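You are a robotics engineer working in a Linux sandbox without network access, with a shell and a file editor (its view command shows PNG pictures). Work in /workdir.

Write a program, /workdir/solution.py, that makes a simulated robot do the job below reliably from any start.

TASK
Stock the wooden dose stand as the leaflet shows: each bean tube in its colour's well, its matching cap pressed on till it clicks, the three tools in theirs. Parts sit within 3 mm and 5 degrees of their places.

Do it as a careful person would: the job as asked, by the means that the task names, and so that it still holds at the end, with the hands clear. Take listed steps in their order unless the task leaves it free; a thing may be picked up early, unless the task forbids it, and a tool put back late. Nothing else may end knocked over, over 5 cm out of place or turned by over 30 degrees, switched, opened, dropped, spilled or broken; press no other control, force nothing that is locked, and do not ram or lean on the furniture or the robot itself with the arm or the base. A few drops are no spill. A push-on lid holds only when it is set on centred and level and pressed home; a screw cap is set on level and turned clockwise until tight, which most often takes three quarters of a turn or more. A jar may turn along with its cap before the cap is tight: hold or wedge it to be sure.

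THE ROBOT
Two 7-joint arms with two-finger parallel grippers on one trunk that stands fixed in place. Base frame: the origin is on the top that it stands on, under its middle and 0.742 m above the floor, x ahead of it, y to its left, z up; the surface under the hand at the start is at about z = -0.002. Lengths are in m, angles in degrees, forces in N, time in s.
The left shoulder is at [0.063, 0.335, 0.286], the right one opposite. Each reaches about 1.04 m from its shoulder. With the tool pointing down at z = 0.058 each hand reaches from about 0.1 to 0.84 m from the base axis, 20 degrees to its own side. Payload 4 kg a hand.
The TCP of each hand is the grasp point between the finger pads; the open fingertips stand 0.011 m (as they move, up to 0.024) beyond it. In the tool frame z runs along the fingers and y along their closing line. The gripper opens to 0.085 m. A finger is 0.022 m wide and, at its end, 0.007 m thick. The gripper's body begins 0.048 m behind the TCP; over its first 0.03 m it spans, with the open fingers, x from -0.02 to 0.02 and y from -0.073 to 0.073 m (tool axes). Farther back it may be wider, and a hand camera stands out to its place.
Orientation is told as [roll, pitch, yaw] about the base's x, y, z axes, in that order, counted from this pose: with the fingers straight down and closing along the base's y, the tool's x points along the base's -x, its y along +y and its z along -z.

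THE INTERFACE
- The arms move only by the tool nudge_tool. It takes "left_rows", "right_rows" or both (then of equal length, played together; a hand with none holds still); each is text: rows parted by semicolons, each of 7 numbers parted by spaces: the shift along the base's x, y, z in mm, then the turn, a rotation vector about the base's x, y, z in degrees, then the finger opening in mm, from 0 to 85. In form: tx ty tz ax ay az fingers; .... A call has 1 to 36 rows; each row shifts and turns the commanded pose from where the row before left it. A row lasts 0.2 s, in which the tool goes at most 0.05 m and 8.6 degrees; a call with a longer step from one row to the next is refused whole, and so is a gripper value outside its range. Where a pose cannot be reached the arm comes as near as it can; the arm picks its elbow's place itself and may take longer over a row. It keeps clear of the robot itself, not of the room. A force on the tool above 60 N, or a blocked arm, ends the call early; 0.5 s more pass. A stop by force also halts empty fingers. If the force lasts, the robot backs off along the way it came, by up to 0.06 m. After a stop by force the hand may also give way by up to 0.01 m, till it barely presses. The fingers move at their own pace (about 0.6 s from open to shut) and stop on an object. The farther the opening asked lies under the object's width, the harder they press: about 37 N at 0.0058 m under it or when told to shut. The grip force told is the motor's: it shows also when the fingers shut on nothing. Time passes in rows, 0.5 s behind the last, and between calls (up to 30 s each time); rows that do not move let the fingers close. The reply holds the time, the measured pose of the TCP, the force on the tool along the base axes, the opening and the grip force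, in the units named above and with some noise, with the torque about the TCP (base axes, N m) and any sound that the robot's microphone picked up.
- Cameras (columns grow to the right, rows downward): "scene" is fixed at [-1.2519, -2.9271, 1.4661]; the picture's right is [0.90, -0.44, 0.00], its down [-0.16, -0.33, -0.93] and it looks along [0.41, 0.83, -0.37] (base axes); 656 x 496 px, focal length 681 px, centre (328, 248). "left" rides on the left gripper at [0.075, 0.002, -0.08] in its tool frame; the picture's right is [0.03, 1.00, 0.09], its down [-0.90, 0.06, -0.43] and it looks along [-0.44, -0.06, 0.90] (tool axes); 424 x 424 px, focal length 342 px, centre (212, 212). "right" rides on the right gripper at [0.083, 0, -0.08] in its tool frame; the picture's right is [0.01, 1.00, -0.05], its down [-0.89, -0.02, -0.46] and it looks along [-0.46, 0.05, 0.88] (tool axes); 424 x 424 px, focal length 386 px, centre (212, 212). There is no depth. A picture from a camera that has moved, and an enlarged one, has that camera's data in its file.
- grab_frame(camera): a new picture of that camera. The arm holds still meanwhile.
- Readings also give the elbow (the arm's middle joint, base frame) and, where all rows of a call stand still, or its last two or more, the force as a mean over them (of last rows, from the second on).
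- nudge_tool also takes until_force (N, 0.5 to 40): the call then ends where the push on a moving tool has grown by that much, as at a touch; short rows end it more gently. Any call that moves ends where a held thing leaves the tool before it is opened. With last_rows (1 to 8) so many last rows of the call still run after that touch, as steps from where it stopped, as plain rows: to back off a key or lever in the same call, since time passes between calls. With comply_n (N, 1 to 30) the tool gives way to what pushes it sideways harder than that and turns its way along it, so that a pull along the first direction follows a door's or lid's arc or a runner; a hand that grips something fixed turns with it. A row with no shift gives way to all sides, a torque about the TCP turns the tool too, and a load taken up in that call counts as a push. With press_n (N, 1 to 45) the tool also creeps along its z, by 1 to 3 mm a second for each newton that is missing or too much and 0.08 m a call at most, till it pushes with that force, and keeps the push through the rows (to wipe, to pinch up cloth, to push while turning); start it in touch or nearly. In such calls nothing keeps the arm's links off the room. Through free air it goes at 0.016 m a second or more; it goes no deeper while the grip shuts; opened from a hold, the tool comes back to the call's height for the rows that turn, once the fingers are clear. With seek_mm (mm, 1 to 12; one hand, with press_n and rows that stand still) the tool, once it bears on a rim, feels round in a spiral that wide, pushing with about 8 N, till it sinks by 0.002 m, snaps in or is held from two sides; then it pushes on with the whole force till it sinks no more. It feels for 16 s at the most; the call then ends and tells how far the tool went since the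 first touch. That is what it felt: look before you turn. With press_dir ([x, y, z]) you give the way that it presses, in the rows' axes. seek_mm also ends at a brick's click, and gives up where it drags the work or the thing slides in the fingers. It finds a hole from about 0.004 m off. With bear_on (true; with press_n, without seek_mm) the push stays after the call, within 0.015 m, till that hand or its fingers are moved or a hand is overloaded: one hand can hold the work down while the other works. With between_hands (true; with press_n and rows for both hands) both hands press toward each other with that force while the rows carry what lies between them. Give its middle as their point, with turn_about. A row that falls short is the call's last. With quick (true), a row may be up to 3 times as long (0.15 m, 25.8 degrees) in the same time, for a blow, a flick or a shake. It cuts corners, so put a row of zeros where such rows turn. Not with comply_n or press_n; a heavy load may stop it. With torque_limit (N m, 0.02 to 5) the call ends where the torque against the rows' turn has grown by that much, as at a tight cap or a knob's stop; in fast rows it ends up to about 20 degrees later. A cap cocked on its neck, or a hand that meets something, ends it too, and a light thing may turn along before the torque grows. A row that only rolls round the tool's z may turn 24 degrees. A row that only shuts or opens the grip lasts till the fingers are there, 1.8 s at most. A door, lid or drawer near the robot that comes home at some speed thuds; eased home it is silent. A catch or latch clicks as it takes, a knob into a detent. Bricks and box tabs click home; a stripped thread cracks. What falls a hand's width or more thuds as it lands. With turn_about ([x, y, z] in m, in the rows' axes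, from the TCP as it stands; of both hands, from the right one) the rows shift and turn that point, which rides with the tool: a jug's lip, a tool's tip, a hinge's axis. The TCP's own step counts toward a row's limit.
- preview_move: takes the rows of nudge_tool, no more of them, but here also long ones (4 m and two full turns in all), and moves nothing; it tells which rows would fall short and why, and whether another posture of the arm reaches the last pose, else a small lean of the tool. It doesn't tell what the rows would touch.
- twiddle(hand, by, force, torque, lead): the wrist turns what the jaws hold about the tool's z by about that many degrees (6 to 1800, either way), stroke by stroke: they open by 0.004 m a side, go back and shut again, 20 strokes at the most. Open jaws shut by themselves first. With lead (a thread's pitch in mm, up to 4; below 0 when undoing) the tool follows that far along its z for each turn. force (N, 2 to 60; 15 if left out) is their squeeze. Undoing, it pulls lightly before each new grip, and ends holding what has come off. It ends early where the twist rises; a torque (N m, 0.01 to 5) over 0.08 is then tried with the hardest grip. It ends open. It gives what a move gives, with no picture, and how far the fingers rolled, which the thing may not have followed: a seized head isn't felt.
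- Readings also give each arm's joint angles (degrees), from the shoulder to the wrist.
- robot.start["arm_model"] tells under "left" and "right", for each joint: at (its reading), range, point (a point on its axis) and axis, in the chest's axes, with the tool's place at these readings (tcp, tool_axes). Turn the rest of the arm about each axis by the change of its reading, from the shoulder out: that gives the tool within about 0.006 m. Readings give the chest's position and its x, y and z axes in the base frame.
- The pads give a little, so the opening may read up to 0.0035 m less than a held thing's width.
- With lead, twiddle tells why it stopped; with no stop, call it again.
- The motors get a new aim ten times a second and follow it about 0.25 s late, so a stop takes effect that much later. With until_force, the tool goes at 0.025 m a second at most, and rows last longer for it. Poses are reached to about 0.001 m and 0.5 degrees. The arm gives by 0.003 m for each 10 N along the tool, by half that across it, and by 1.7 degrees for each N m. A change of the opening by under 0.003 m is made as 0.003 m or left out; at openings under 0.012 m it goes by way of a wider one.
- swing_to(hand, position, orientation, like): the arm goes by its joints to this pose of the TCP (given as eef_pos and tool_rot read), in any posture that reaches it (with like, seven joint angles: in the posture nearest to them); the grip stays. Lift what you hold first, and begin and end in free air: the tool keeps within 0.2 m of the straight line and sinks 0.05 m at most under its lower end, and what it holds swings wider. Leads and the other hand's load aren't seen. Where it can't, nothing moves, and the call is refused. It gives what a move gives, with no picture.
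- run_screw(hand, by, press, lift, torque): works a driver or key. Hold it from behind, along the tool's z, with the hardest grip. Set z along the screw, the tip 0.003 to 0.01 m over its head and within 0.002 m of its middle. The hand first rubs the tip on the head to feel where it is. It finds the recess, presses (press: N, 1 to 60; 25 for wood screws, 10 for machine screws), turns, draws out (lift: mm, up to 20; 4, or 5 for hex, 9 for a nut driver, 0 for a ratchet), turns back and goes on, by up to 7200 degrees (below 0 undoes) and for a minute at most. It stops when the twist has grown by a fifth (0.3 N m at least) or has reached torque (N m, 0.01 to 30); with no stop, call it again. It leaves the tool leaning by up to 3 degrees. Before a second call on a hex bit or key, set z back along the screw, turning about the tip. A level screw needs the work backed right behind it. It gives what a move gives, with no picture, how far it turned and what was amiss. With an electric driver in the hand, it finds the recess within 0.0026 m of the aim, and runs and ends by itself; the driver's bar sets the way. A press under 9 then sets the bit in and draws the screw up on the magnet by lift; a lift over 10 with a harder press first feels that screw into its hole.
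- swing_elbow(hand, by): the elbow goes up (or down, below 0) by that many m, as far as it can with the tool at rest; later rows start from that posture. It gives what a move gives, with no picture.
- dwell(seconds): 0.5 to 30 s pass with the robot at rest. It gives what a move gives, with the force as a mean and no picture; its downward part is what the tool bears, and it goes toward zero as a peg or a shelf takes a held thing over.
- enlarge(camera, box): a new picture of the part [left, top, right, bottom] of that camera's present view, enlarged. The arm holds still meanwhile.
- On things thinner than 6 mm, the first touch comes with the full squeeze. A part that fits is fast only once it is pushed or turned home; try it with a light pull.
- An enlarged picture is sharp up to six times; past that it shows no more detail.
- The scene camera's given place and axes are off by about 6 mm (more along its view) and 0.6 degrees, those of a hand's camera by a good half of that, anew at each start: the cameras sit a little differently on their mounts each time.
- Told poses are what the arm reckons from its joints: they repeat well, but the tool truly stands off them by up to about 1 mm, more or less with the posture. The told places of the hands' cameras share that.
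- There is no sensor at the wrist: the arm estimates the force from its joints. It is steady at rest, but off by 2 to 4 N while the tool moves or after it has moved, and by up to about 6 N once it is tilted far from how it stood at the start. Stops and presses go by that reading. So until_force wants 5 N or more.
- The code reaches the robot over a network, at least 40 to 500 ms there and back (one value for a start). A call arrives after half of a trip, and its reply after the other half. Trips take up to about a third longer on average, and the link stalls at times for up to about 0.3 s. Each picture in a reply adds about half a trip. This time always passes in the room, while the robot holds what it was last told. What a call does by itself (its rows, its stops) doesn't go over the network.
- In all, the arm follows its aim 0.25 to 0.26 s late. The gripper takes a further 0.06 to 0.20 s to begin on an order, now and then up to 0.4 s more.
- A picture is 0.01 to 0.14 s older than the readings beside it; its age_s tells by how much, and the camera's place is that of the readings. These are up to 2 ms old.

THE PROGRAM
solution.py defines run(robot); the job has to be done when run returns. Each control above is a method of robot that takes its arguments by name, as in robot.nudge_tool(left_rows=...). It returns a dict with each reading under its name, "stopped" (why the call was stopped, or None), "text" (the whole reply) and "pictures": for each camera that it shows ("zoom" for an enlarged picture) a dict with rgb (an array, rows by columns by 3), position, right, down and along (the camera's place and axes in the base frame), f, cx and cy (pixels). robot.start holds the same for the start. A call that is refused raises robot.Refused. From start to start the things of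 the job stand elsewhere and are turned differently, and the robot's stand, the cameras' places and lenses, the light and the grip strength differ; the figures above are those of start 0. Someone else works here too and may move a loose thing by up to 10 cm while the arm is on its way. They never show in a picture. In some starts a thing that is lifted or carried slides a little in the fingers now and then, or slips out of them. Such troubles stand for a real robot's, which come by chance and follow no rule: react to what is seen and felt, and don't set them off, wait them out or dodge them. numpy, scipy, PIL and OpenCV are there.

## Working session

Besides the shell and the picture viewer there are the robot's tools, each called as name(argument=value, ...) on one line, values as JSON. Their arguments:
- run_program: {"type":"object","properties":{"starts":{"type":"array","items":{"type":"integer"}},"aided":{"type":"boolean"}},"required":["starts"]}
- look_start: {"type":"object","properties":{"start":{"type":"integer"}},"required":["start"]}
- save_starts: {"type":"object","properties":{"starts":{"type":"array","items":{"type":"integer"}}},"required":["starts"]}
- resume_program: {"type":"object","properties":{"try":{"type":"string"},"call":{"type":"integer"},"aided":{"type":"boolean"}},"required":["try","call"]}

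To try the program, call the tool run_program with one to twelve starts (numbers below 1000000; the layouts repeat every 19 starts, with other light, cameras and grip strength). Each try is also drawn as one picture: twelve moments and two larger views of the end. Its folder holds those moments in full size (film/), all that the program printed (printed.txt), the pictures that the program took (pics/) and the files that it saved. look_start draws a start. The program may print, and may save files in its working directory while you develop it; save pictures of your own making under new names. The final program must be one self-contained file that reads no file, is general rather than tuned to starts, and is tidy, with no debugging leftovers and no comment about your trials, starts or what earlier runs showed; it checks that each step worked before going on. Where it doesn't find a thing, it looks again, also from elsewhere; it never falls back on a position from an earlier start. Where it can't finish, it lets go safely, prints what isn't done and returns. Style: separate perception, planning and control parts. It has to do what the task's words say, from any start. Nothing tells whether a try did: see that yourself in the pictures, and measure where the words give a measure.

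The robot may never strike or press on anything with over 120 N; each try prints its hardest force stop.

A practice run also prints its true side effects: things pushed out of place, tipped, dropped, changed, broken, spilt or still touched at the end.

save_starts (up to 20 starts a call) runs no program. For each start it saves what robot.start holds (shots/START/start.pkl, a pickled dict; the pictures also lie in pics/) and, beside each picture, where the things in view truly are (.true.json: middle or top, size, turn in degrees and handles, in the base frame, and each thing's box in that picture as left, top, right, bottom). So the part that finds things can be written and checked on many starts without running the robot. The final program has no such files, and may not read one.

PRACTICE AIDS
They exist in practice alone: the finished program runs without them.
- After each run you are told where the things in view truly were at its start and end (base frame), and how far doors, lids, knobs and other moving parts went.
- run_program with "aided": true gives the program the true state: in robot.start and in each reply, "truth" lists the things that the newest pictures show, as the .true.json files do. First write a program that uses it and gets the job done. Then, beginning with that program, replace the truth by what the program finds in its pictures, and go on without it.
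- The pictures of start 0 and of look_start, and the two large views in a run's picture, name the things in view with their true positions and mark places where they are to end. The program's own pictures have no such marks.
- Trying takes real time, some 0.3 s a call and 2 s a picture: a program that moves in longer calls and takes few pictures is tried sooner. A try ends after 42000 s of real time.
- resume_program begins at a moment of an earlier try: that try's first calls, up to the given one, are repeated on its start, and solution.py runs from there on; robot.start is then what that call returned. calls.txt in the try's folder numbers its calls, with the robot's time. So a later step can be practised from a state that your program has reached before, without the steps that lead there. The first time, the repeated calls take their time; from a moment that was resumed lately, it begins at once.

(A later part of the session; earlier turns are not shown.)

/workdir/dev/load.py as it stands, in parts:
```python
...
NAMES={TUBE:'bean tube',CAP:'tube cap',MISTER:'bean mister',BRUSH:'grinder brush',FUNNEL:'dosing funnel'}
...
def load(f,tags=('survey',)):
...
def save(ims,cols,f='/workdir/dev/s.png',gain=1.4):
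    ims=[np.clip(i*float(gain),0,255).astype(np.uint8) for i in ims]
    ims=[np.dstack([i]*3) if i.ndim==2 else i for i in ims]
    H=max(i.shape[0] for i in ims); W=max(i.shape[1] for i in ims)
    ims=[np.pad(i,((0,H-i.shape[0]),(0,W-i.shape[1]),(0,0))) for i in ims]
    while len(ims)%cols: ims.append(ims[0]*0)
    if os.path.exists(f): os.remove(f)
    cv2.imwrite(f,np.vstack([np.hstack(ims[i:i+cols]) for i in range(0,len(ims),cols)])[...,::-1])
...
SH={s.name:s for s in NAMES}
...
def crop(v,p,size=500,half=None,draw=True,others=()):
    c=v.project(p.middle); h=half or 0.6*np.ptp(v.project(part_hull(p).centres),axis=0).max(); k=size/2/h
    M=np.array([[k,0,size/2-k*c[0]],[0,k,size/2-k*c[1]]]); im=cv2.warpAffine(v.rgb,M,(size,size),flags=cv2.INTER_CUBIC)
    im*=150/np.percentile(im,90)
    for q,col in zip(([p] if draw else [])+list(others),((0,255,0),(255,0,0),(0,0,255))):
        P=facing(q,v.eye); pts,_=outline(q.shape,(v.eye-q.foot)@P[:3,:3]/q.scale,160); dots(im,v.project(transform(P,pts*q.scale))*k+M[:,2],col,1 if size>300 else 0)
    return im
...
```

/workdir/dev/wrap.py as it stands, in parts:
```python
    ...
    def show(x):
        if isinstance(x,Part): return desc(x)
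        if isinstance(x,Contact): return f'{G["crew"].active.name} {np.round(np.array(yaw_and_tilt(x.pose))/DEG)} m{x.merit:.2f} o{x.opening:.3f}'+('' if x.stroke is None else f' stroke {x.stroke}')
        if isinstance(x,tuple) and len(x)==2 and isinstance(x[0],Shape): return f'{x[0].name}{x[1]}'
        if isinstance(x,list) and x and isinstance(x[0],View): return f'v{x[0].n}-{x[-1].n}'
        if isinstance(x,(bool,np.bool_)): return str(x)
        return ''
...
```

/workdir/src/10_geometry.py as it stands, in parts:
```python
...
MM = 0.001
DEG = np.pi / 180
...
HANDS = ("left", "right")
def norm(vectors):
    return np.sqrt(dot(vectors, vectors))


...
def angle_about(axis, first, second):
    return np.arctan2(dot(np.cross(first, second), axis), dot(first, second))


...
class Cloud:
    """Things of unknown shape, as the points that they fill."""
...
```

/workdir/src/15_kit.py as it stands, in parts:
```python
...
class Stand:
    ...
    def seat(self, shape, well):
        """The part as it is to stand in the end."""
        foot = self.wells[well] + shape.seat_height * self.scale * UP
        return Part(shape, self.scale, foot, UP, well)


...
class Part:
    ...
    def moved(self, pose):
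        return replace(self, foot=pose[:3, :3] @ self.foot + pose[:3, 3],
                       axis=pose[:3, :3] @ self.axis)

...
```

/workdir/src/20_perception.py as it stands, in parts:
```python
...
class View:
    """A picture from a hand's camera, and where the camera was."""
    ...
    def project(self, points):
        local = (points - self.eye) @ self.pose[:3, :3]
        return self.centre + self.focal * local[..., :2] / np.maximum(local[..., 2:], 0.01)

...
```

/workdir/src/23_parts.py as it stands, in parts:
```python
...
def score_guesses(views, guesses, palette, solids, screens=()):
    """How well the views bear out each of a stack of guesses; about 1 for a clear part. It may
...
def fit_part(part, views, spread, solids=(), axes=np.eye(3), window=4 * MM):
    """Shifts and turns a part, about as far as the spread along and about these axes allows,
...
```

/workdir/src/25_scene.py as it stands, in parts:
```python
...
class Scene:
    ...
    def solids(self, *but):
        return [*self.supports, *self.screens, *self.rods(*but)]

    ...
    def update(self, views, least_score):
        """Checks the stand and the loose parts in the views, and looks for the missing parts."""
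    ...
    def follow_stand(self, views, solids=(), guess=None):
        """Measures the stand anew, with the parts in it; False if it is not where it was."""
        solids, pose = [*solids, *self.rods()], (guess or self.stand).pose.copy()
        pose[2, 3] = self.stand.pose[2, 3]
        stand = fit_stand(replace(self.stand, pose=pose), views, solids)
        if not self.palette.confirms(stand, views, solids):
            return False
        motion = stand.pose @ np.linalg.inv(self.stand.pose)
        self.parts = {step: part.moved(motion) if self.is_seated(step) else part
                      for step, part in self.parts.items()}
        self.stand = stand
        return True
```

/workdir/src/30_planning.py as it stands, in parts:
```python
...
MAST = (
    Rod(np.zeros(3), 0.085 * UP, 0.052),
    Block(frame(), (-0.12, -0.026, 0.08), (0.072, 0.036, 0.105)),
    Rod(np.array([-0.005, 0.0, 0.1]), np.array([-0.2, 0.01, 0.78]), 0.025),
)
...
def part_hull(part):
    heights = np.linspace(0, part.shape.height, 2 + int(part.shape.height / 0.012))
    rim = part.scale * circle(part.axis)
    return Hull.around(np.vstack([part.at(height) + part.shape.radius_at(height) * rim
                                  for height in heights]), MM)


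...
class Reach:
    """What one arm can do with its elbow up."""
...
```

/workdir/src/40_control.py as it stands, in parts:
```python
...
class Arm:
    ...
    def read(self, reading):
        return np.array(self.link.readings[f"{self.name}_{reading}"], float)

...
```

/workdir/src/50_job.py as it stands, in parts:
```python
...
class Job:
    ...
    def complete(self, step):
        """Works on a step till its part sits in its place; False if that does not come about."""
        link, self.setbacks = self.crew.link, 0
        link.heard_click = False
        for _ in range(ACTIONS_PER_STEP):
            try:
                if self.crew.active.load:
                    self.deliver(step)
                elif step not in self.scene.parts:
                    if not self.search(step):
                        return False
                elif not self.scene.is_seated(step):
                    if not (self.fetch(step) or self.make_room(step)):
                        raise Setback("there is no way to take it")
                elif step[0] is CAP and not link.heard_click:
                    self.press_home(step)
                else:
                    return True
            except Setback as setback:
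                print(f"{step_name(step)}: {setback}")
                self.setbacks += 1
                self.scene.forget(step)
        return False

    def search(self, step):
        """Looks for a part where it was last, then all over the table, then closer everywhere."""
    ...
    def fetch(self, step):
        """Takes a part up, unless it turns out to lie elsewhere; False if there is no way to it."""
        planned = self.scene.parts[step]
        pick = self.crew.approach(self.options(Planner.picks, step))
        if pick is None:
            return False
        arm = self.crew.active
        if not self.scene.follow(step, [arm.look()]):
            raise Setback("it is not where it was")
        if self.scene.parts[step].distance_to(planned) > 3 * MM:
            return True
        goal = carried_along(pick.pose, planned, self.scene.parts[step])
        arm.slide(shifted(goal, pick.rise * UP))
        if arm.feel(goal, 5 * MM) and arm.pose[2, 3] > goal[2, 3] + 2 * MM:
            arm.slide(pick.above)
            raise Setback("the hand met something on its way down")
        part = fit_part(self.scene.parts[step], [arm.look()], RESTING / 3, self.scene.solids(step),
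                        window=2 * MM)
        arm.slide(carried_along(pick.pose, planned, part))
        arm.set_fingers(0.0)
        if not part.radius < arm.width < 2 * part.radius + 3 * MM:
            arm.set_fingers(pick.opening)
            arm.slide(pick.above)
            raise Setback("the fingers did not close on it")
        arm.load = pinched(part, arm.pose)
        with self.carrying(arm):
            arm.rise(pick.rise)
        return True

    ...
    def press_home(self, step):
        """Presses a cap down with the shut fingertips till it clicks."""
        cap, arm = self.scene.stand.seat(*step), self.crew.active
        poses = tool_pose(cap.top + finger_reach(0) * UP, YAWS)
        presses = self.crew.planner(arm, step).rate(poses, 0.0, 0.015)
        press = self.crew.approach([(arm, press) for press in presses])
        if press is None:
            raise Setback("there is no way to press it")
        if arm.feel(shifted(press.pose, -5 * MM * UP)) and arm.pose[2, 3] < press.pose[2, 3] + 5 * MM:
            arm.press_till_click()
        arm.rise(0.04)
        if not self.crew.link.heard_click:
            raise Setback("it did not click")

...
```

run_program(starts=[20,21,33], aided=true)

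```text
start 20: the program ran to its end; ended at 1117 s after 794 calls; force stops 0; side effects: none; picture: runs/016_start20/film.png
truly, at the start (base frame, m): bean tube middle [0.191, 0.3, 0.045], turned 71.0 degrees; bean tube middle [0.131, 0.102, 0.045], turned 144.0 degrees; bean tube middle [0.203, 0.219, 0.045], turned -13.0 degrees; bean tube middle [0.121, 0.263, 0.045], turned -20.0 degrees; bean tube middle [0.133, 0.048, 0.045], turned -91.0 degrees; bean tube middle [0.616, 0.225, 0.045], turned -4.0 degrees; bean mister middle [0.398, 0.331, 0.041], turned -92.0 degrees; grinder brush middle [0.487, 0.256, 0.053], turned -91.0 degrees; dosing funnel middle [0.475, 0.161, 0.019], turned -34.0 degrees; tube cap middle [0.449, 0.007, 0.004], turned -166.0 degrees; tube cap middle [0.363, -0.174, 0.004], turned 45.0 degrees; tube cap middle [0.221, -0.214, 0.004], turned 179.0 degrees; tube cap middle [0.413, -0.29, 0.004], turned -127.0 degrees; tube cap middle [0.415, -0.193, 0.004], turned 124.0 degrees; leaflet middle [0.627, -0.038, 0.13], turned -90.0 degrees; dose stand middle [0.337, 0.023, 0.016], turned -90.0 degrees
truly, at the end (base frame, m): bean tube middle [0.374, 0.129, 0.057], turned 48.0 degrees; bean tube middle [0.374, 0.076, 0.057], turned 138.0 degrees; bean tube middle [0.375, 0.023, 0.057], turned -11.0 degrees; bean tube middle [0.375, -0.031, 0.057], turned -56.0 degrees; bean tube middle [0.375, -0.084, 0.057], turned -68.0 degrees; bean tube middle [0.313, 0.129, 0.057], turned 41.0 degrees; bean tube middle [0.313, 0.076, 0.057], turned 170.0 degrees; bean mister middle [0.313, 0.023, 0.049], turned -123.0 degrees; grinder brush middle [0.313, -0.03, 0.062], turned 63.0 degrees; dosing funnel middle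 [0.313, -0.083, 0.043], turned -4.0 degrees; tube cap middle [0.374, 0.129, 0.104], turned -112.0 degrees; tube cap middle [0.374, 0.076, 0.104], turned 9.0 degrees; tube cap middle [0.375, 0.023, 0.104], turned 116.0 degrees; tube cap middle [0.375, -0.031, 0.104], turned -163.0 degrees; tube cap middle [0.375, -0.084, 0.104], turned 126.0 degrees; tube cap middle [0.313, 0.076, 0.104], turned 112.0 degrees

start 21: the program ran to its end; ended at 3880 s after 2624 calls; force stops 0; side effects: none; picture: runs/016_start21/film.png
truly, at the start (base frame, m): bean tube middle [0.43, 0.123, 0.046], turned -8.0 degrees; bean tube middle [0.153, 0.092, 0.046], turned 88.0 degrees; bean tube middle [0.122, 0.227, 0.046], turned -143.0 degrees; bean tube middle [0.505, 0.297, 0.046], turned -70.0 degrees; bean tube middle [0.388, 0.337, 0.046], turned -166.0 degrees; bean tube middle [0.568, 0.214, 0.046], turned 18.0 degrees; bean mister middle [0.328, 0.266, 0.041], turned -74.0 degrees; grinder brush middle [0.442, 0.217, 0.055], turned -168.0 degrees; dosing funnel middle [0.172, 0.312, 0.018], turned 178.0 degrees; tube cap middle [0.398, -0.094, 0.002], turned 56.0 degrees; dose stand middle [0.289, -0.029, 0.015], turned -87.0 degrees; leaflet middle [0.568, -0.044, 0.12], turned -87.0 degrees; tube holder middle [0.329, 0.239, 0.006], turned -87.0 degrees
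truly, at the end (base frame, m): bean tube middle [0.322, 0.086, 0.058], turned -20.0 degrees; bean tube middle [0.328, -0.027, 0.058], turned 100.0 degrees; bean tube middle [0.331, -0.084, 0.058], turned -167.0 degrees; bean tube middle [0.334, -0.139, 0.058], turned -130.0 degrees; bean tube middle [0.257, 0.083, 0.058], turned -76.0 degrees; bean tube middle [0.26, 0.026, 0.058], turned 156.0 degrees; bean mister middle [0.491, -0.342, 0.003], turned 90.0 degrees; grinder brush middle [0.266, -0.087, 0.063], turned -174.0 degrees; dosing funnel middle [0.269, -0.143, 0.043], turned 178.0 degrees

start 33: the program ran to its end; ended at 1554 s after 1065 calls; force stops 0; side effects: none; picture: runs/016_start33/film.png
truly, at the start (base frame, m): bean tube middle [0.531, 0.31, 0.049], turned 111.0 degrees; bean tube middle [0.12, 0.113, 0.049], turned 106.0 degrees; bean tube middle [0.245, 0.278, 0.049], turned -70.0 degrees; bean tube middle [0.472, 0.335, 0.049], turned -146.0 degrees; bean tube middle [0.269, 0.097, 0.049], turned -172.0 degrees; bean tube middle [0.509, 0.119, 0.049], turned 19.0 degrees; bean mister middle [0.447, 0.252, 0.045], turned -14.0 degrees; grinder brush middle [0.551, 0.188, 0.058], turned 161.0 degrees; dosing funnel middle [0.495, 0.051, 0.022], turned -164.0 degrees; tube cap middle [0.292, -0.29, 0.006], turned 142.0 degrees; tube cap middle [0.474, -0.125, 0.006], turned 89.0 degrees; tube cap middle [0.404, -0.3, 0.006], turned -138.0 degrees; tube cap middle [0.502, -0.396, 0.006], turned -28.0 degrees; tube cap middle [0.122, -0.094, 0.006], turned 130.0 degrees; tube cap middle [0.292, -0.23, 0.006], turned 107.0 degrees; tube holder middle [0.444, 0.225, 0.01], turned -96.0 degrees
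truly, at the end (base frame, m): bean tube middle [0.414, 0.074, 0.062], turned 70.0 degrees; bean tube middle [0.406, 0.018, 0.062], turned 49.0 degrees; bean tube middle [0.399, -0.037, 0.062], turned 114.0 degrees; bean tube middle [0.392, -0.091, 0.062], turned -132.0 degrees; bean tube middle [0.386, -0.146, 0.062], turned 162.0 degrees; bean tube middle [0.351, 0.082, 0.062], turned 98.0 degrees; bean tube middle [0.343, 0.027, 0.062], turned 20.0 degrees; bean mister middle [0.336, -0.028, 0.053], turned 167.0 degrees; grinder brush middle [0.328, -0.083, 0.067], turned 95.0 degrees; dosing funnel middle [0.321, -0.138, 0.047], turned -25.0 degrees; tube cap middle [0.406, 0.018, 0.111], turned 155.0 degrees; tube cap middle [0.399, -0.037, 0.111], turned -107.0 degrees; tube cap middle [0.392, -0.091, 0.111], turned -128.0 degrees; tube cap middle [0.386, -0.146, 0.111], turned 10.0 degrees; tube cap middle [0.343, 0.027, 0.111], turned 150.0 degrees
```

```bash
cd /workdir && head -70 runs/016_start20/log.txt | cut -c1-170; tail -50 runs/016_start20/log.txt | cut -c1-250; wc -l runs/016*/log.txt
```

```text
explore t=0/0
  tour t=22/10
  feel False off [ 0.1  0.2 -0.5]
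  feel True off [ 0.1 -0.6 18.5]
  feel False off [-0.2 -0.7 -0.6]
  feel True off [ 0.2  0.3 18.7]
complete tube0 t=180/148
  fetch tube0 t=180/148
    approach -> left [-180.  -24.] m0.91 o0.044
    follow tube0 v18-18 True 0.99 moved [-0.6 -0.  -0. ] true-seen [-0.6  0.4  0.3] tilt 0 
  insert t=223/171
    approach -> left [-204.  -24.] m1.30 o0.034
    load v20 0.98  true-seen [-0.4  0.2  0.6] tilt 1
    feel True off [-0.6  0.2  7.4]
    follow tube0 v21-21 True 0.90 moved [ 0.4 -0.2 -0.1] true-seen [-1.   1.  -0.4] tilt 0 
complete tube1 t=240/184
  fetch tube1 t=240/184
    approach -> left [-264.  -12.] m1.11 o0.044
    follow tube1 v22-22 True 1.13 moved [-0.5 -0.2 -0. ] true-seen [-0.2 -0.2 -0. ] tilt 0 
  insert t=257/194
    approach -> left [ 90. -12.] m1.28 o0.034
    load v24 0.87  true-seen [-0.1  0.6 -0.3] tilt 0
    feel True off [-1.  -0.2  7.7]
    follow tube1 v25-25 True 0.98 moved [-0.5 -0.1  0. ] true-seen [-0.2  0.2 -0.5] tilt 0 
complete tube2 t=275/208
  fetch tube2 t=275/208
    approach -> left [-264.   -0.] m1.11 o0.044
    follow tube2 v26-26 True 1.15 moved [-0.5 -0.4 -0. ] true-seen [0.2 0.6 0.1] tilt 0 
  insert t=292/218
    approach -> left [-246.    0.] m1.25 o0.034
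    load v28 0.85 SLID [-1.  -0.2  3.5] 0.7deg true-seen [ 0.4 -0.5  3.2] tilt 1
    feel True off [-0.6  0.3  4.2]
    follow tube2 v29-29 True 1.02 moved [ 0.3 -0.4 -0. ] true-seen [-0.3  1.  -0.5] tilt 0 
complete tube3 t=311/234
  fetch tube3 t=311/234
    approach -> left [-228.  -12.] m1.04 o0.044
    follow tube3 v30-30 True 0.96 moved [-0.4 -0.4 -0. ] true-seen [-0.6  0.5  0.1] tilt 0 
  insert t=327/243
    approach -> left [ 90. -12.] m1.28 o0.034
    load v32 0.82 SLID [-4.7 -0.1 -2.2] 5.1deg true-seen [ 0.3  0.3 -2.9] tilt 0
  insert -> False
  insert t=335/251
    approach -> left [90. -7.] m1.27 o0.034
    load v33 0.84 SLID [ 4.1  0.2 -4.4] 0.9deg true-seen [ 0.4  4.7 -7.1] tilt 5
    feel True off [-0.3 -1.6 17.8]
    follow tube3 v34-34 True 0.90 moved [-0.4 -0.1 -0. ] true-seen [-0.4  0.9 -0.5] tilt 0 
complete tube4 t=348/263
  fetch tube4 t=348/263
    approach -> left [-228.  -36.] m0.84 o0.044
    follow tube4 v35-35 True 0.92 moved [-0.8 -0.2 -0.1] true-seen [-0.1  0.1  0.3] tilt 0 
  insert t=367/275
    approach -> left [ 84. -36.] m1.27 o0.034
    load v37 0.93  true-seen [ 0.2 -0.5  0.4] tilt 0
    feel True off [0.3 0.3 7.3]
    follow tube4 v38-38 True 0.67 moved [ 0.3 -0.4 -0.1] true-seen [-0.4  0.2 -0.4] tilt 0 
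complete cap0 t=390/292
  fetch cap0 t=390/292
    approach -> left [-150.   -0.] m1.13 o0.051
    follow cap0 v39-39 True 1.07 moved [-0.1 -0.7 -0.1] true-seen [-1.1  0.4  0.1] tilt 0 
  insert t=409/306
    approach -> left [-96.   0.] m1.26 o0.041
    load v41 0.63  true-seen [-0.5 -1.4 -0.3] tilt 0
    feel True off [0.6 0.6 9. ]
    follow cap0 v42-42 True 0.78 moved [ 0.3 -0.1 -0.1] true-seen [-0.2 -0.3  0.9] tilt 0 
  press_home cap0 t=427/328
    approach -> left [-96.  -0.] m0.66 o0.000
    feel True off [ 0.8 -0.   5.7]
    TEXT ['heard: snap'] F [-4.5, 2.9, 26.4]
complete cap1 t=439/340
  fetch cap1 t=439/340
    TEXT ['the left tool went since the first touch: [-0.0041, -0.0022, -0.0052]'] F [2.2, -2.8, 6.1]
    SEEK went [-3.   1.8  5.9]
    follow brush8 v85-85 False 0.01 moved [0. 0. 0.] true-seen [ 14.4  16.8 -18.3] tilt 89 
brush: it is not seen in its seat
  search brush8 t=875/755
    drift 0.048
    find v86-89 0.98 brush8@[ 0.329 -0.015  0.043] ax[0.96 0.29 0.02] true-seen [-0.7  0.5 -0. ] tilt 89 4s
    drift 0.036
    drift 0.041
    find v90-93 0.63 brush8@[ 0.339 -0.013  0.043] ax[0.97 0.22 0.02] true-seen [-11.4  -0.6   0.3] tilt 89 4s
  fetch brush8 t=950/807
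    approach -> left [-167.   12.] m-1.26 o0.034
    follow brush8 v94-94 True 1.07 moved [-10.3  -1.5   0. ] true-seen [-1.1  1.   0.3] tilt 89 [0.962 0.274 0.02 ]
  fetch brush8 t=963/815
    approach -> left [-164.   12.] m-1.21 o0.034
    follow brush8 v95-95 True 1.09 moved [-0.2  0.5  0. ] true-seen [-0.9  0.4  0.2] tilt 89 [0.957 0.289 0.02 ]
  insert t=974/822
    approach -> 
  insert -> False
  insert t=974/824
    approach -> 
  insert -> False
  insert t=975/825
    approach -> 
  insert -> False
  lay_over t=976/826
    approach -> left [-198.   11.] m2.09 o0.024
    feel True off [-0.5 -0.4  7.1]
    drift 0.041
    find v100-103 1.30 brush8@[ 0.17  -0.179  0.002] ax[ 0.95 -0.3   0.02] true-seen [ 0.  -0.3  0.7] tilt 89 1s
  fetch brush8 t=1022/857
    approach -> right [-197.  -36.] m0.73 o0.034
    follow brush8 v104-104 True 1.34 moved [-1.1  0.2 -0.2] true-seen [ 1.1 -0.4  0.8] tilt 89 [ 0.953 -0.303  0.022]
  insert t=1044/871
    approach -> right [-210.   52.] m1.15 o0.024
    load v106 0.96  true-seen [-0.4 -0.4  2. ] tilt 0
    feel True off [0.8 0.4 6.6]
    follow brush8 v107-107 True 0.83 moved [-0.9  0.2 -0. ] true-seen [0.5 0.3 0.7] tilt 0 
complete mister7 t=1065/894
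  fetch mister7 t=1065/894
    approach -> right [-264.  -12.] m1.11 o0.035
    follow mister7 v108-108 True 1.07 moved [-1.3  0.6 -0. ] true-seen [0.5 0.1 0.7] tilt 0 
  insert t=1082/904
    approach -> right [ 66. -12.] m0.65 o0.025
    load v110 1.12 SLID [-1.7 -0.7  1.3] 1.4deg true-seen [-1.4 -2.1  1.6] tilt 1
    feel True off [0.3 0.6 6.9]
    follow mister7 v111-111 True 1.15 moved [-0.4 -0.6 -0. ] true-seen [0.1 0.1 0.1] tilt 0 
finish t=1108/929
The stand is stocked.
END calls 794 pics 112 cpu 64 real 933 MB 479
  239 runs/016_start20/log.txt
  893 runs/016_start21/log.txt
  339 runs/016_start33/log.txt
 1471 total
```

```bash
cd /workdir && cat > dev/sm.py <<'E'
import sys,re,glob
# usage: sm.py run_glob [max lines per step] [step filter]
N=int(sys.argv[2]) if len(sys.argv)>2 else 0
for f in sorted(glob.glob(f'/workdir/runs/{sys.argv[1]}/log.txt')):
    s=open(f).read(); B=re.split(r'\n(?=complete |finish )',s); print('##',f.split('/')[-2],' | '.join(s.strip().split('\n')[-2:]))
    out=[]
    for b in B:
        name=b.split()[1] if b.startswith('complete') else b.split()[0]
        flags=[f'{k}{b.count(k) if b.count(k)>1 else ""}' for k in ('SLID','SEEK','slipped','DEVDROP','search','make_room','lay_over','tour','blocked','Traceback','not click','not seen','not where','met some','not close','no way','stand v','refused','reach','above 60') if k in b and not (k=='tour' and name=='explore' and b.count(k)==1)]
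        if flags: out.append(name+':'+','.join(flags))
        if N and (len(sys.argv)>3 and name in sys.argv[3:] or len(sys.argv)<=3 and ('search' in b or 'Traceback' in b)):
            L=[re.sub(r' t=\S+','',re.sub(r'\s+',' ',l)).replace('[ ','[').replace(' ]',']').replace('true-seen','e').strip()[:150] for l in b.split('\n') if not re.search(r'drift|-> *$|insert -> False|went since',l)]
            L=[l for i,l in enumerate(L) if i==0 or l!=L[i-1]]
            print(' / '.join(L[:N]))
    print('  '+'  '.join(out))
E
python3 dev/sm.py '016*'; python3 dev/sm.py '016*20' 14;  python3 dev/sm.py '016*33' 14
```

```text
## 016_start20 The stand is stocked. | END calls 794 pics 112 cpu 64 real 933 MB 479
  tube2:SLID  tube3:SLID2  funnel9:SLID  brush8:SLID3,SEEK,search,lay_over,not seen  mister7:SLID
## 016_start21 Not done: mister | END calls 2624 pics 462 cpu 195 real 2650 MB 479
  cap0:search,not close  cap2:SLID,lay_over  tube5:SLID  tube6:search,not where  brush8:SLID  mister7:SLID3,slipped2,search3,lay_over17  mister7:slipped,search,lay_over20
## 016_start33 The stand is stocked. | END calls 1065 pics 147 cpu 71 real 1595 MB 479
  tube4:SLID  cap1:SLID,SEEK  tube5:SLID  tube6:search,not seen  cap5:search,not where  funnel9:SLID2,SEEK5,lay_over,stand v16  brush8:SLID2,stand v2  mister7:SLID2,stand v2
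## 016_start20 The stand is stocked. | END calls 794 pics 112 cpu 64 real 933 MB 479
complete brush8 / fetch brush8 / approach -> left [-144. -0.] m1.28 o0.034 / follow brush8 v80-80 True 1.26 moved [-0.3 -0. -0.1] e [-1. 0.2 0.3] tilt 0 / insert / approach -> left [-186. -0.] m1.22 o0.024 / load v82 0.71 SLID [3.8 -0.4 4.7] 6.1deg e [0.7 0.5 5.4] tilt 0 / insert / approach -> left [-180. -6.] m1.23 o0.024 / load v83 0.72 SLID [7.4 0.1 -0.5] 5.2deg e [-1.3 -0.2 6.2] tilt 6 / insert / approach -> left [-174. -11.] m1.23 o0.024 / load v84 0.82 SLID [-3.6 0.6 2.7] 0.7deg e [2.1 0.5 7.7] tilt 11 / feel True off [0.2 -0.5 25.7]
  tube2:SLID  tube3:SLID2  funnel9:SLID  brush8:SLID3,SEEK,search,lay_over,not seen  mister7:SLID
## 016_start33 The stand is stocked. | END calls 1065 pics 147 cpu 71 real 1595 MB 479
complete tube6 / fetch tube6 / approach -> right [-144. -0.] m1.30 o0.046 / follow tube6 v63-63 True 0.97 moved [-0.4 -0.6 -0.] e [0.4 0.1 0.1] tilt 0 / insert / approach -> right [-138. 0.] m1.23 o0.036 / load v65 1.02 e [0.8 0.4 0.4] tilt 0 / feel True off [0.6 -0.4 7.3] / follow tube6 v66-66 True 0.83 moved [8.6 10. -0.] e [-8.1 -9.9 -0.1] tilt 0 / white tube: it is not seen in its seat / search tube6 / find v67-70 1.03 tube6@[0.348 0.016 0.062] ax[0. 0. 1.] e [0.1 0. 0.1] tilt 0 1s
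complete cap5 / fetch cap5 / approach -> right [-96. -12.] m1.15 o0.052 / follow cap5 v71-71 False 0.00 moved [0. 0. 0.] e [10.6 -63.5 0.5] tilt 0 / purple cap: it is not where it was / search cap5 / find v72-75 1.16 cap5@[0.131 -0.156 0.006] ax[-0. 0. 1.] e [0.9 -0.8 0.2] tilt 0 0s / find v76-79 1.15 cap5@[0.132 -0.157 0.006] ax[-0. 0. 1.] e [0.4 -0.1 0.2] tilt 0 0s / fetch cap5 / approach -> left [-240. -0.] m1.29 o0.052 / follow cap5 v80-80 True 1.08 moved [0.5 0.3 -0.1] e [-0.1 -0.4 0.3] tilt 0 / insert / approach -> left [-228. -1.] m1.24 o0.042 / load v82 0.83 e [-0.3 -0.5 0.5] tilt 0
  tube4:SLID  cap1:SLID,SEEK  tube5:SLID  tube6:search,not seen  cap5:search,not where  funnel9:SLID2,SEEK5,lay_over,stand v16  brush8:SLID2,stand v2  mister7:SLID2,stand v2
```

```bash
cd /workdir && rm -rf runs/016*/pics && cat >> dev/load.py <<'E'
def unplain(o):
    if isinstance(o,tuple) and o and isinstance(o[0],str) and o[0][:1]=='@':
        if o[0]=='@shape': return SH[o[1]]
        if o[0]=='@cloud': return Cloud(o[1].astype(float),o[2])
        x=object.__new__(globals()[o[1]]); vars(x).update(unplain(o[2])); return x
    if isinstance(o,dict): return {unplain(k):unplain(v) for k,v in o.items()}
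    if isinstance(o,(list,tuple)): return type(o)(unplain(v) for v in o)
    return o
def recs(name):
    f=open(name if '/' in name else glob.glob(f'/workdir/runs/{name}/rec.pkl')[0],'rb'); st=pickle.load(f); R=[]
    while 1:
        try: R.append(pickle.load(f)); R[-1]['st']=st
        except Exception: return R
def rview(r):
    v=View({**r['pic'],'rgb':cv2.imdecode(r['pic']['rgb'],1)},r['hand'],r['mount'],r['width']); v.pose=v.told@r['err']; v.rec=r; return v
def rscene(r):
    S=unplain(r['scene']); S.R=[Reach(r['st']['arm_model'][h],np.array(r['st']['chest position'])) for h in HANDS]; S.posts=[*MAST,*S.R[0].column,*S.R[1].column]; return S
def rtrue(r,p):
    c=[t for t in r['truth'] if t['name']==NAMES[p.shape]]
    return min(c,key=lambda t:norm(np.array(t['centre'])-p.middle)) if c else None
E
cat > dev/inhand.py <<'E'
exec(open('/workdir/dev/load.py').read())
rows={s:[] for s in NAMES}
for f in sorted(glob.glob('/workdir/runs/016*/rec.pkl')):
    R=recs(f)[:130]
    for a,r in zip(R,R[1:]):
        if r['load'] is None or not a['tag'].endswith('fetch'): continue
        S=rscene(r); load=unplain(r['load']); out=[]
        for x in (a,r):
            v=rview(x); T=x['pose']
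            for zs in (0.02,2):
                sp=np.array([2*MM,0.5*MM,zs*MM,0.7*DEG,3*DEG,0.7*DEG])
                p=fit_part(load.moved(T),[v],sp,S.supports,T[:3,:3],2.5*MM); q=p.moved(np.linalg.inv(T))
                out+=[*((q.foot-load.foot)/MM)[[0,1] if zs<1 else [0,2]],angle_about(np.array([0,1,0.]),load.axis,q.axis)/DEG]
        t=rtrue(r,load.moved(T)); e=(t['centre']-load.moved(T).middle)@T[:3,:3]/MM
        s=score_guesses([v],load.moved(T)[None],S.palette,S.solids())[0]
        if norm(e)>2 or t['tilt']>1: print(f[-10:-8],r['n'],load.shape.name,'SLID',e.round(1),t['tilt'],np.round(out[6:],1),'%.2f'%s)
        else: rows[load.shape].append(out+[s])
for s,x in rows.items():
    x=np.array(x); print(s.name,len(x)); print(' mean',x.mean(0).round(1)); print(' sd  ',x.std(0).round(1)); print(' max ',np.abs(x).max(0).round(1),x[:,-1].min().round(2),' diff sd',(x[:,6:12]-x[:,:6]).std(0).round(1))
E
python3 dev/inhand.py;  python3 dev/sm.py '016*21' 12 cap0 cap2 tube6; python3 dev/sm.py '016*33' 40 cap1 funnel9
```

```text
20 78 funnel SLID [ 5.7  0.2 -0.2] 0 [ 2.1  0.5  4.1  2.6 -1.3  3.9] 0.43
20 97 brush SLID [-0.5  0.3 -1. ] 89 [-0.2  0.2  1.4 -0.1  1.6  1.6] 1.16
20 106 brush SLID [ 1.5  0.6 -1.3] 0 [ 0.5 -0.1  0.7 -0.4  1.5  0.5] 0.95
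33 32 tube SLID [ 1.7  0.9 -0.9] 0 [ 0.5  0.3  0.1  0.5 -0.4 -0. ] 0.68
33 91 funnel SLID [ 5.8  0.7 -1.1] 0 [ 1.   0.5  2.9  2.  -1.1  3.6] 0.42
tube 20
 mean [-0.5 -0.1 -0.4 -0.5  0.1 -0.4 -0.3 -0.1 -0.2 -0.3  0.3 -0.1  0.9]
 sd   [0.6 0.6 0.4 0.6 0.6 0.3 0.5 0.4 0.3 0.5 0.7 0.3 0.1]
 max  [1.3 1.2 1.8 1.3 1.3 1.4 2.1 0.7 0.9 2.  1.3 1.  1.1] 0.77  diff sd [0.7 0.7 0.5 0.7 0.8 0.4]
cap 22
 mean [ 0.5 -0.2  1.2 -0.   0.7  0.9  0.1 -0.1  0.9  0.   0.   0.7  0.7]
 sd   [0.8 0.4 0.8 0.8 0.9 0.6 0.3 0.2 1.  0.5 0.9 1.1 0.1]
 max  [1.9 0.9 2.6 2.  1.9 2.1 0.7 0.8 2.9 1.1 2.6 3.8 1. ] 0.59  diff sd [0.7 0.3 0.8 0.8 1.1 1.1]
mister 2
 mean [ 1.4  0.1  0.7  1.4 -0.1  0.7 -0.  -0.1  0.4 -0.2  0.3  0.6  1.1]
 sd   [0.1 0.2 0.6 0.  0.3 0.5 1.1 0.6 0.2 1.  0.3 0.3 0. ]
 max  [1.4 0.3 1.3 1.4 0.5 1.2 1.2 0.7 0.7 1.2 0.6 0.9 1.1] 1.05  diff sd [1.2 0.8 0.8 1.1 0.1 0.8]
brush 2
 mean [ 1.8 -0.2  1.2  0.4  0.4  0.3 -0.8  0.5 -0.4 -1.3  0.9 -0.2  0.8]
 sd   [2.2 0.1 0.7 0.7 1.2 0.1 0.1 0.2 0.1 0.3 0.9 0.2 0. ]
 max  [4.  0.3 1.8 1.  1.6 0.4 0.9 0.7 0.5 1.6 1.9 0.3 0.8] 0.72  diff sd [2.1 0.1 0.7 1.  0.2 0.1]
funnel 2
 mean [-0.2  0.2 -1.   0.3 -0.5 -0.7  0.4  0.   0.2  0.4 -0.2  0.2  0.9]
 sd   [1.1 0.4 0.7 0.9 0.2 0.5 0.4 0.1 0.9 0.1 0.4 0.8 0.2]
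 max  [1.3 0.5 1.6 1.2 0.7 1.2 0.8 0.2 1.2 0.5 0.6 1.  1.1] 0.74  diff sd [0.7 0.5 0.3 1.  0.2 0.2]
## 016_start21 Not done: mister | END calls 2624 pics 462 cpu 195 real 2650 MB 479
complete cap0 / fetch cap0 / approach -> left [18. 24.] m0.94 o0.053 / follow cap0 v38-38 True 1.07 moved [0.2 -0.8 -0.1] e [-0.5 1.2 0.1] tilt 0 / red cap: the fingers did not close on it / search cap0 / find v40-43 1.15 cap0@[0.433 -0.009 0.002] ax[0. -0. 1.] e [-0. 0.3 0.2] tilt 0 0s / find v44-47 1.16 cap0@[0.433 -0.009 0.002] ax[0. 0. 1.] e [0.3 0.1 -0.1] tilt 0 0s / fetch cap0 / approach -> left [-138. 12.] m1.09 o0.053 / follow cap0 v48-48 True 1.11 moved [-0.2 0.3 -0.1] e [0.5 -0.2 0.1] tilt 0 / insert
complete cap2 / fetch cap2 / approach -> left [-120. -12.] m1.13 o0.053 / follow cap2 v56-56 True 1.08 moved [-0.4 -0.5 -0.2] e [-0.1 0.6 0.6] tilt 0 [0.003 0. -1.] / fetch cap2 / approach -> left [-198. -45.] m-0.20 o0.053 / follow cap2 v57-57 True 1.06 moved [0.6 0.5 0.1] e [-0.7 0.1 0.5] tilt 0 [0.003 -0. -1.] / insert / lay_over / approach -> left [18. 45.] m1.38 o0.043 / feel True off [-0.3 0. 8.1] / find v62-65 0.99 cap2@[0.21 -0.28 0.01] ax[0.95 0.31 -0.] e [-0.1 -0.1 0.7] tilt 90 1s
complete tube6 / fetch tube6 / approach -> left [-114. -12.] m1.09 o0.046 / follow tube6 v82-82 False 0.44 moved [0. 0. 0.] e [-0.1 1.2 0.7] tilt 0 / white tube: it is not where it was / search tube6 / find v83-86 1.02 tube6@[0.568 0.213 0.046] ax[0. -0. 1.] e [0. 0.9 0.4] tilt 0 0s / find v87-90 1.01 tube6@[0.568 0.213 0.046] ax[-0. -0. 1.] e [-0.1 0.9 0.3] tilt 0 0s / fetch tube6 / approach -> left [-84. -12.] m1.10 o0.046 / follow tube6 v91-91 True 0.94 moved [-0. 0.1 -0.] e [-0. 0.8 0.3] tilt 0 / insert
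  cap0:search,not close  cap2:SLID,lay_over  tube5:SLID  tube6:search,not where  brush8:SLID  mister7:SLID3,slipped2,search3,lay_over17  mister7:slipped,search,lay_over20
## 016_start33 The stand is stocked. | END calls 1065 pics 147 cpu 71 real 1595 MB 479
complete cap1 / fetch cap1 / approach -> left [18. 24.] m0.95 o0.052 / follow cap1 v42-42 True 0.95 moved [0.2 -0.2 -0.] e [-0.1 -0.2 0.6] tilt 0 / insert / approach -> left [84. 24.] m1.25 o0.042 / load v44 0.64 SLID [-2. -0.2 -4.7] 18.1deg e [-0.2 -0.3 -2.7] tilt 1 / insert / approach -> left [84. 42.] m1.17 o0.042 / load v45 0.83 e [0.1 -1.9 -2.4] tilt 19 / feel True off [-0.5 -0.6 19.] / SEEK went [-6. -1.1 6.6] / follow cap1 v46-46 True 0.92 moved [-0.5 -1. 0.1] e [-0.2 0.1 1.] tilt 0 / press_home cap1 / approach -> left [60. -0.] m0.69 o0.000 / feel True off [0.9 -0.6 5.7] / TEXT ['heard: snap'] F [0.2, 0.9, 18.3]
complete funnel9 / fetch funnel9 / approach -> left [-204. -0.] m1.24 o0.067 / follow funnel9 v88-88 True 0.98 moved [-4.5 2.2 -0.] e [4.1 -2. 0.5] tilt 0 / fetch funnel9 / approach -> left [-210. -0.] m1.24 o0.067 / follow funnel9 v89-89 True 1.03 moved [0.8 0.3 -0.] e [3.3 -2.3 0.5] tilt 0 / insert / approach -> left [-192. -0.] m1.25 o0.057 / load v91 0.86 SLID [4.9 -0. 1.2] 0.5deg e [0.5 -0.8 2.2] tilt 0 / feel True off [0.6 -1.2 23.5] / funnel: stopped in row 2 (left hand): it sank and bears again, or is held from two sides; the commanded pose is now the measured one / insert / approach -> left [-192. 0.] m1.25 o0.057 / load v92 0.96 e [0.4 -0.5 1.5] tilt 1 / feel True off [0.4 -0.6 23.3] / funnel: stopped in row 2 (left hand): it sank and bears again, or is held from two sides; the commanded pose is now the measured one / insert / approach -> left [-192. 0.] m1.25 o0.057 / load v93 0.94 e [0.5 -0.1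 2.5] tilt 1 / feel True off [0.6 -0.7 23.4] / SEEK went [5.5 -5. -0.3] / insert / approach -> left [-192. 0.] m1.25 o0.057 / load v94 0.94 e [0. -0.2 2.3] tilt 0 / feel True off [-0.1 -0.2 23.3] / funnel: stopped in row 2 (left hand): it sank and bears again, or is held from two sides; the commanded pose is now the measured one / insert / approach -> left [-192. 0.] m1.25 o0.057 / stand v95-95 True moved 2.7 / load v95 0.93 e [0.6 -1.1 1.7] tilt 1 / feel True off [0. -0.4 23.4] / funnel: stopped in row 2 (left hand): it sank and bears again, or is held from two sides; the commanded pose is now the measured one / insert / approach -> left [-192. 0.] m1.25 o0.057 / load v96 0.97 e [0.7 -1. 1.5] tilt 0 / feel True off [-0.1 0.1 23.5] / funnel: stopped in row 2 (left hand): it sank and bears again, or is held from two sides; the commanded pose is now the measured one / insert / approach -> left [-192. 0.] m1.25 o0.057
  tube4:SLID  cap1:SLID,SEEK  tube5:SLID  tube6:search,not seen  cap5:search,not where  funnel9:SLID2,SEEK5,lay_over,stand v16  brush8:SLID2,stand v2  mister7:SLID2,stand v2
```

```bash
cd /workdir && cat > dev/show.py <<'E'
exec(open('/workdir/dev/load.py').read())
# show.py cols size run:n ...   green = believed before the look, red = truth (same axis)
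ims=[]; C={}
for a in sys.argv[3:]:
    f,n=a.split(':'); full=n.endswith('f'); r=C.setdefault(f,None) or recs(f.replace('_','*start')); C[f]=r; r=r[int(n.strip('f'))]; v=rview(r); S=rscene(r); st=unplain(r['step'])
    p=unplain(r['load']).moved(r['pose']) if r['load'] else S.parts.get(st) or replace(S.stand.seat(*st),foot=S.last_places[st])
    t=rtrue(r,p); q=[replace(p,foot=p.foot+t['centre']-p.middle)] if t and norm(t['centre']-p.middle)>0.002 else []
    im=cv2.resize(v.rgb,(int(sys.argv[2]),)*2) if full else crop(v,p,int(sys.argv[2]),half=0.75*np.ptp(v.project(part_hull(p).centres),axis=0).max(),others=q)
    cv2.putText(im,a,(4,16),0,0.55,(255,255,0),1); ims.append(im)
save(ims,int(sys.argv[1]),gain=1.3)
E
python3 dev/show.py 4 400 016_33:88 016_33:90 016_21:56 016_21:82 016_33:66 016_33:44 016_20:82 016_20:32 016_21:39 016_33:91f 016_33:97f 016_20:78; grep -n "nudge" runs/016_start21/calls.txt | head -3 | cut -c1-200;  grep -A12 "complete funnel" runs/016_start20/log.txt | cut -c1-140
```

```text
1:1 1.8 s nudge_tool
2:2 3.9 s nudge_tool
3:3 5.7 s nudge_tool
complete funnel9 t=783/647
  fetch funnel9 t=783/647
    approach -> left [-222.   -0.] m1.28 o0.064
    follow funnel9 v75-75 True 0.96 moved [-3.5  1.9 -0. ] true-seen [ 2.6 -2.1 -0.2] tilt 0 
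  fetch funnel9 t=790/651
    approach -> left [-222.   -0.] m1.28 o0.064
    follow funnel9 v76-76 True 1.04 moved [-0.4 -0.2 -0. ] true-seen [ 3.  -1.9 -0.2] tilt 0 
  insert t=801/660
    approach -> left [-192.    0.] m1.24 o0.054
    load v78 0.95 SLID [6.4 0.4 1.6] 1.3deg true-seen [-0.2  0.3  1.8] tilt 0
    feel True off [-0.4  0.3  7. ]
    follow funnel9 v79-79 True 1.06 moved [-0.5  0.2 -0.2] true-seen [-0.3  0.9  0.8] tilt 0 
complete brush8 t=818/681
```

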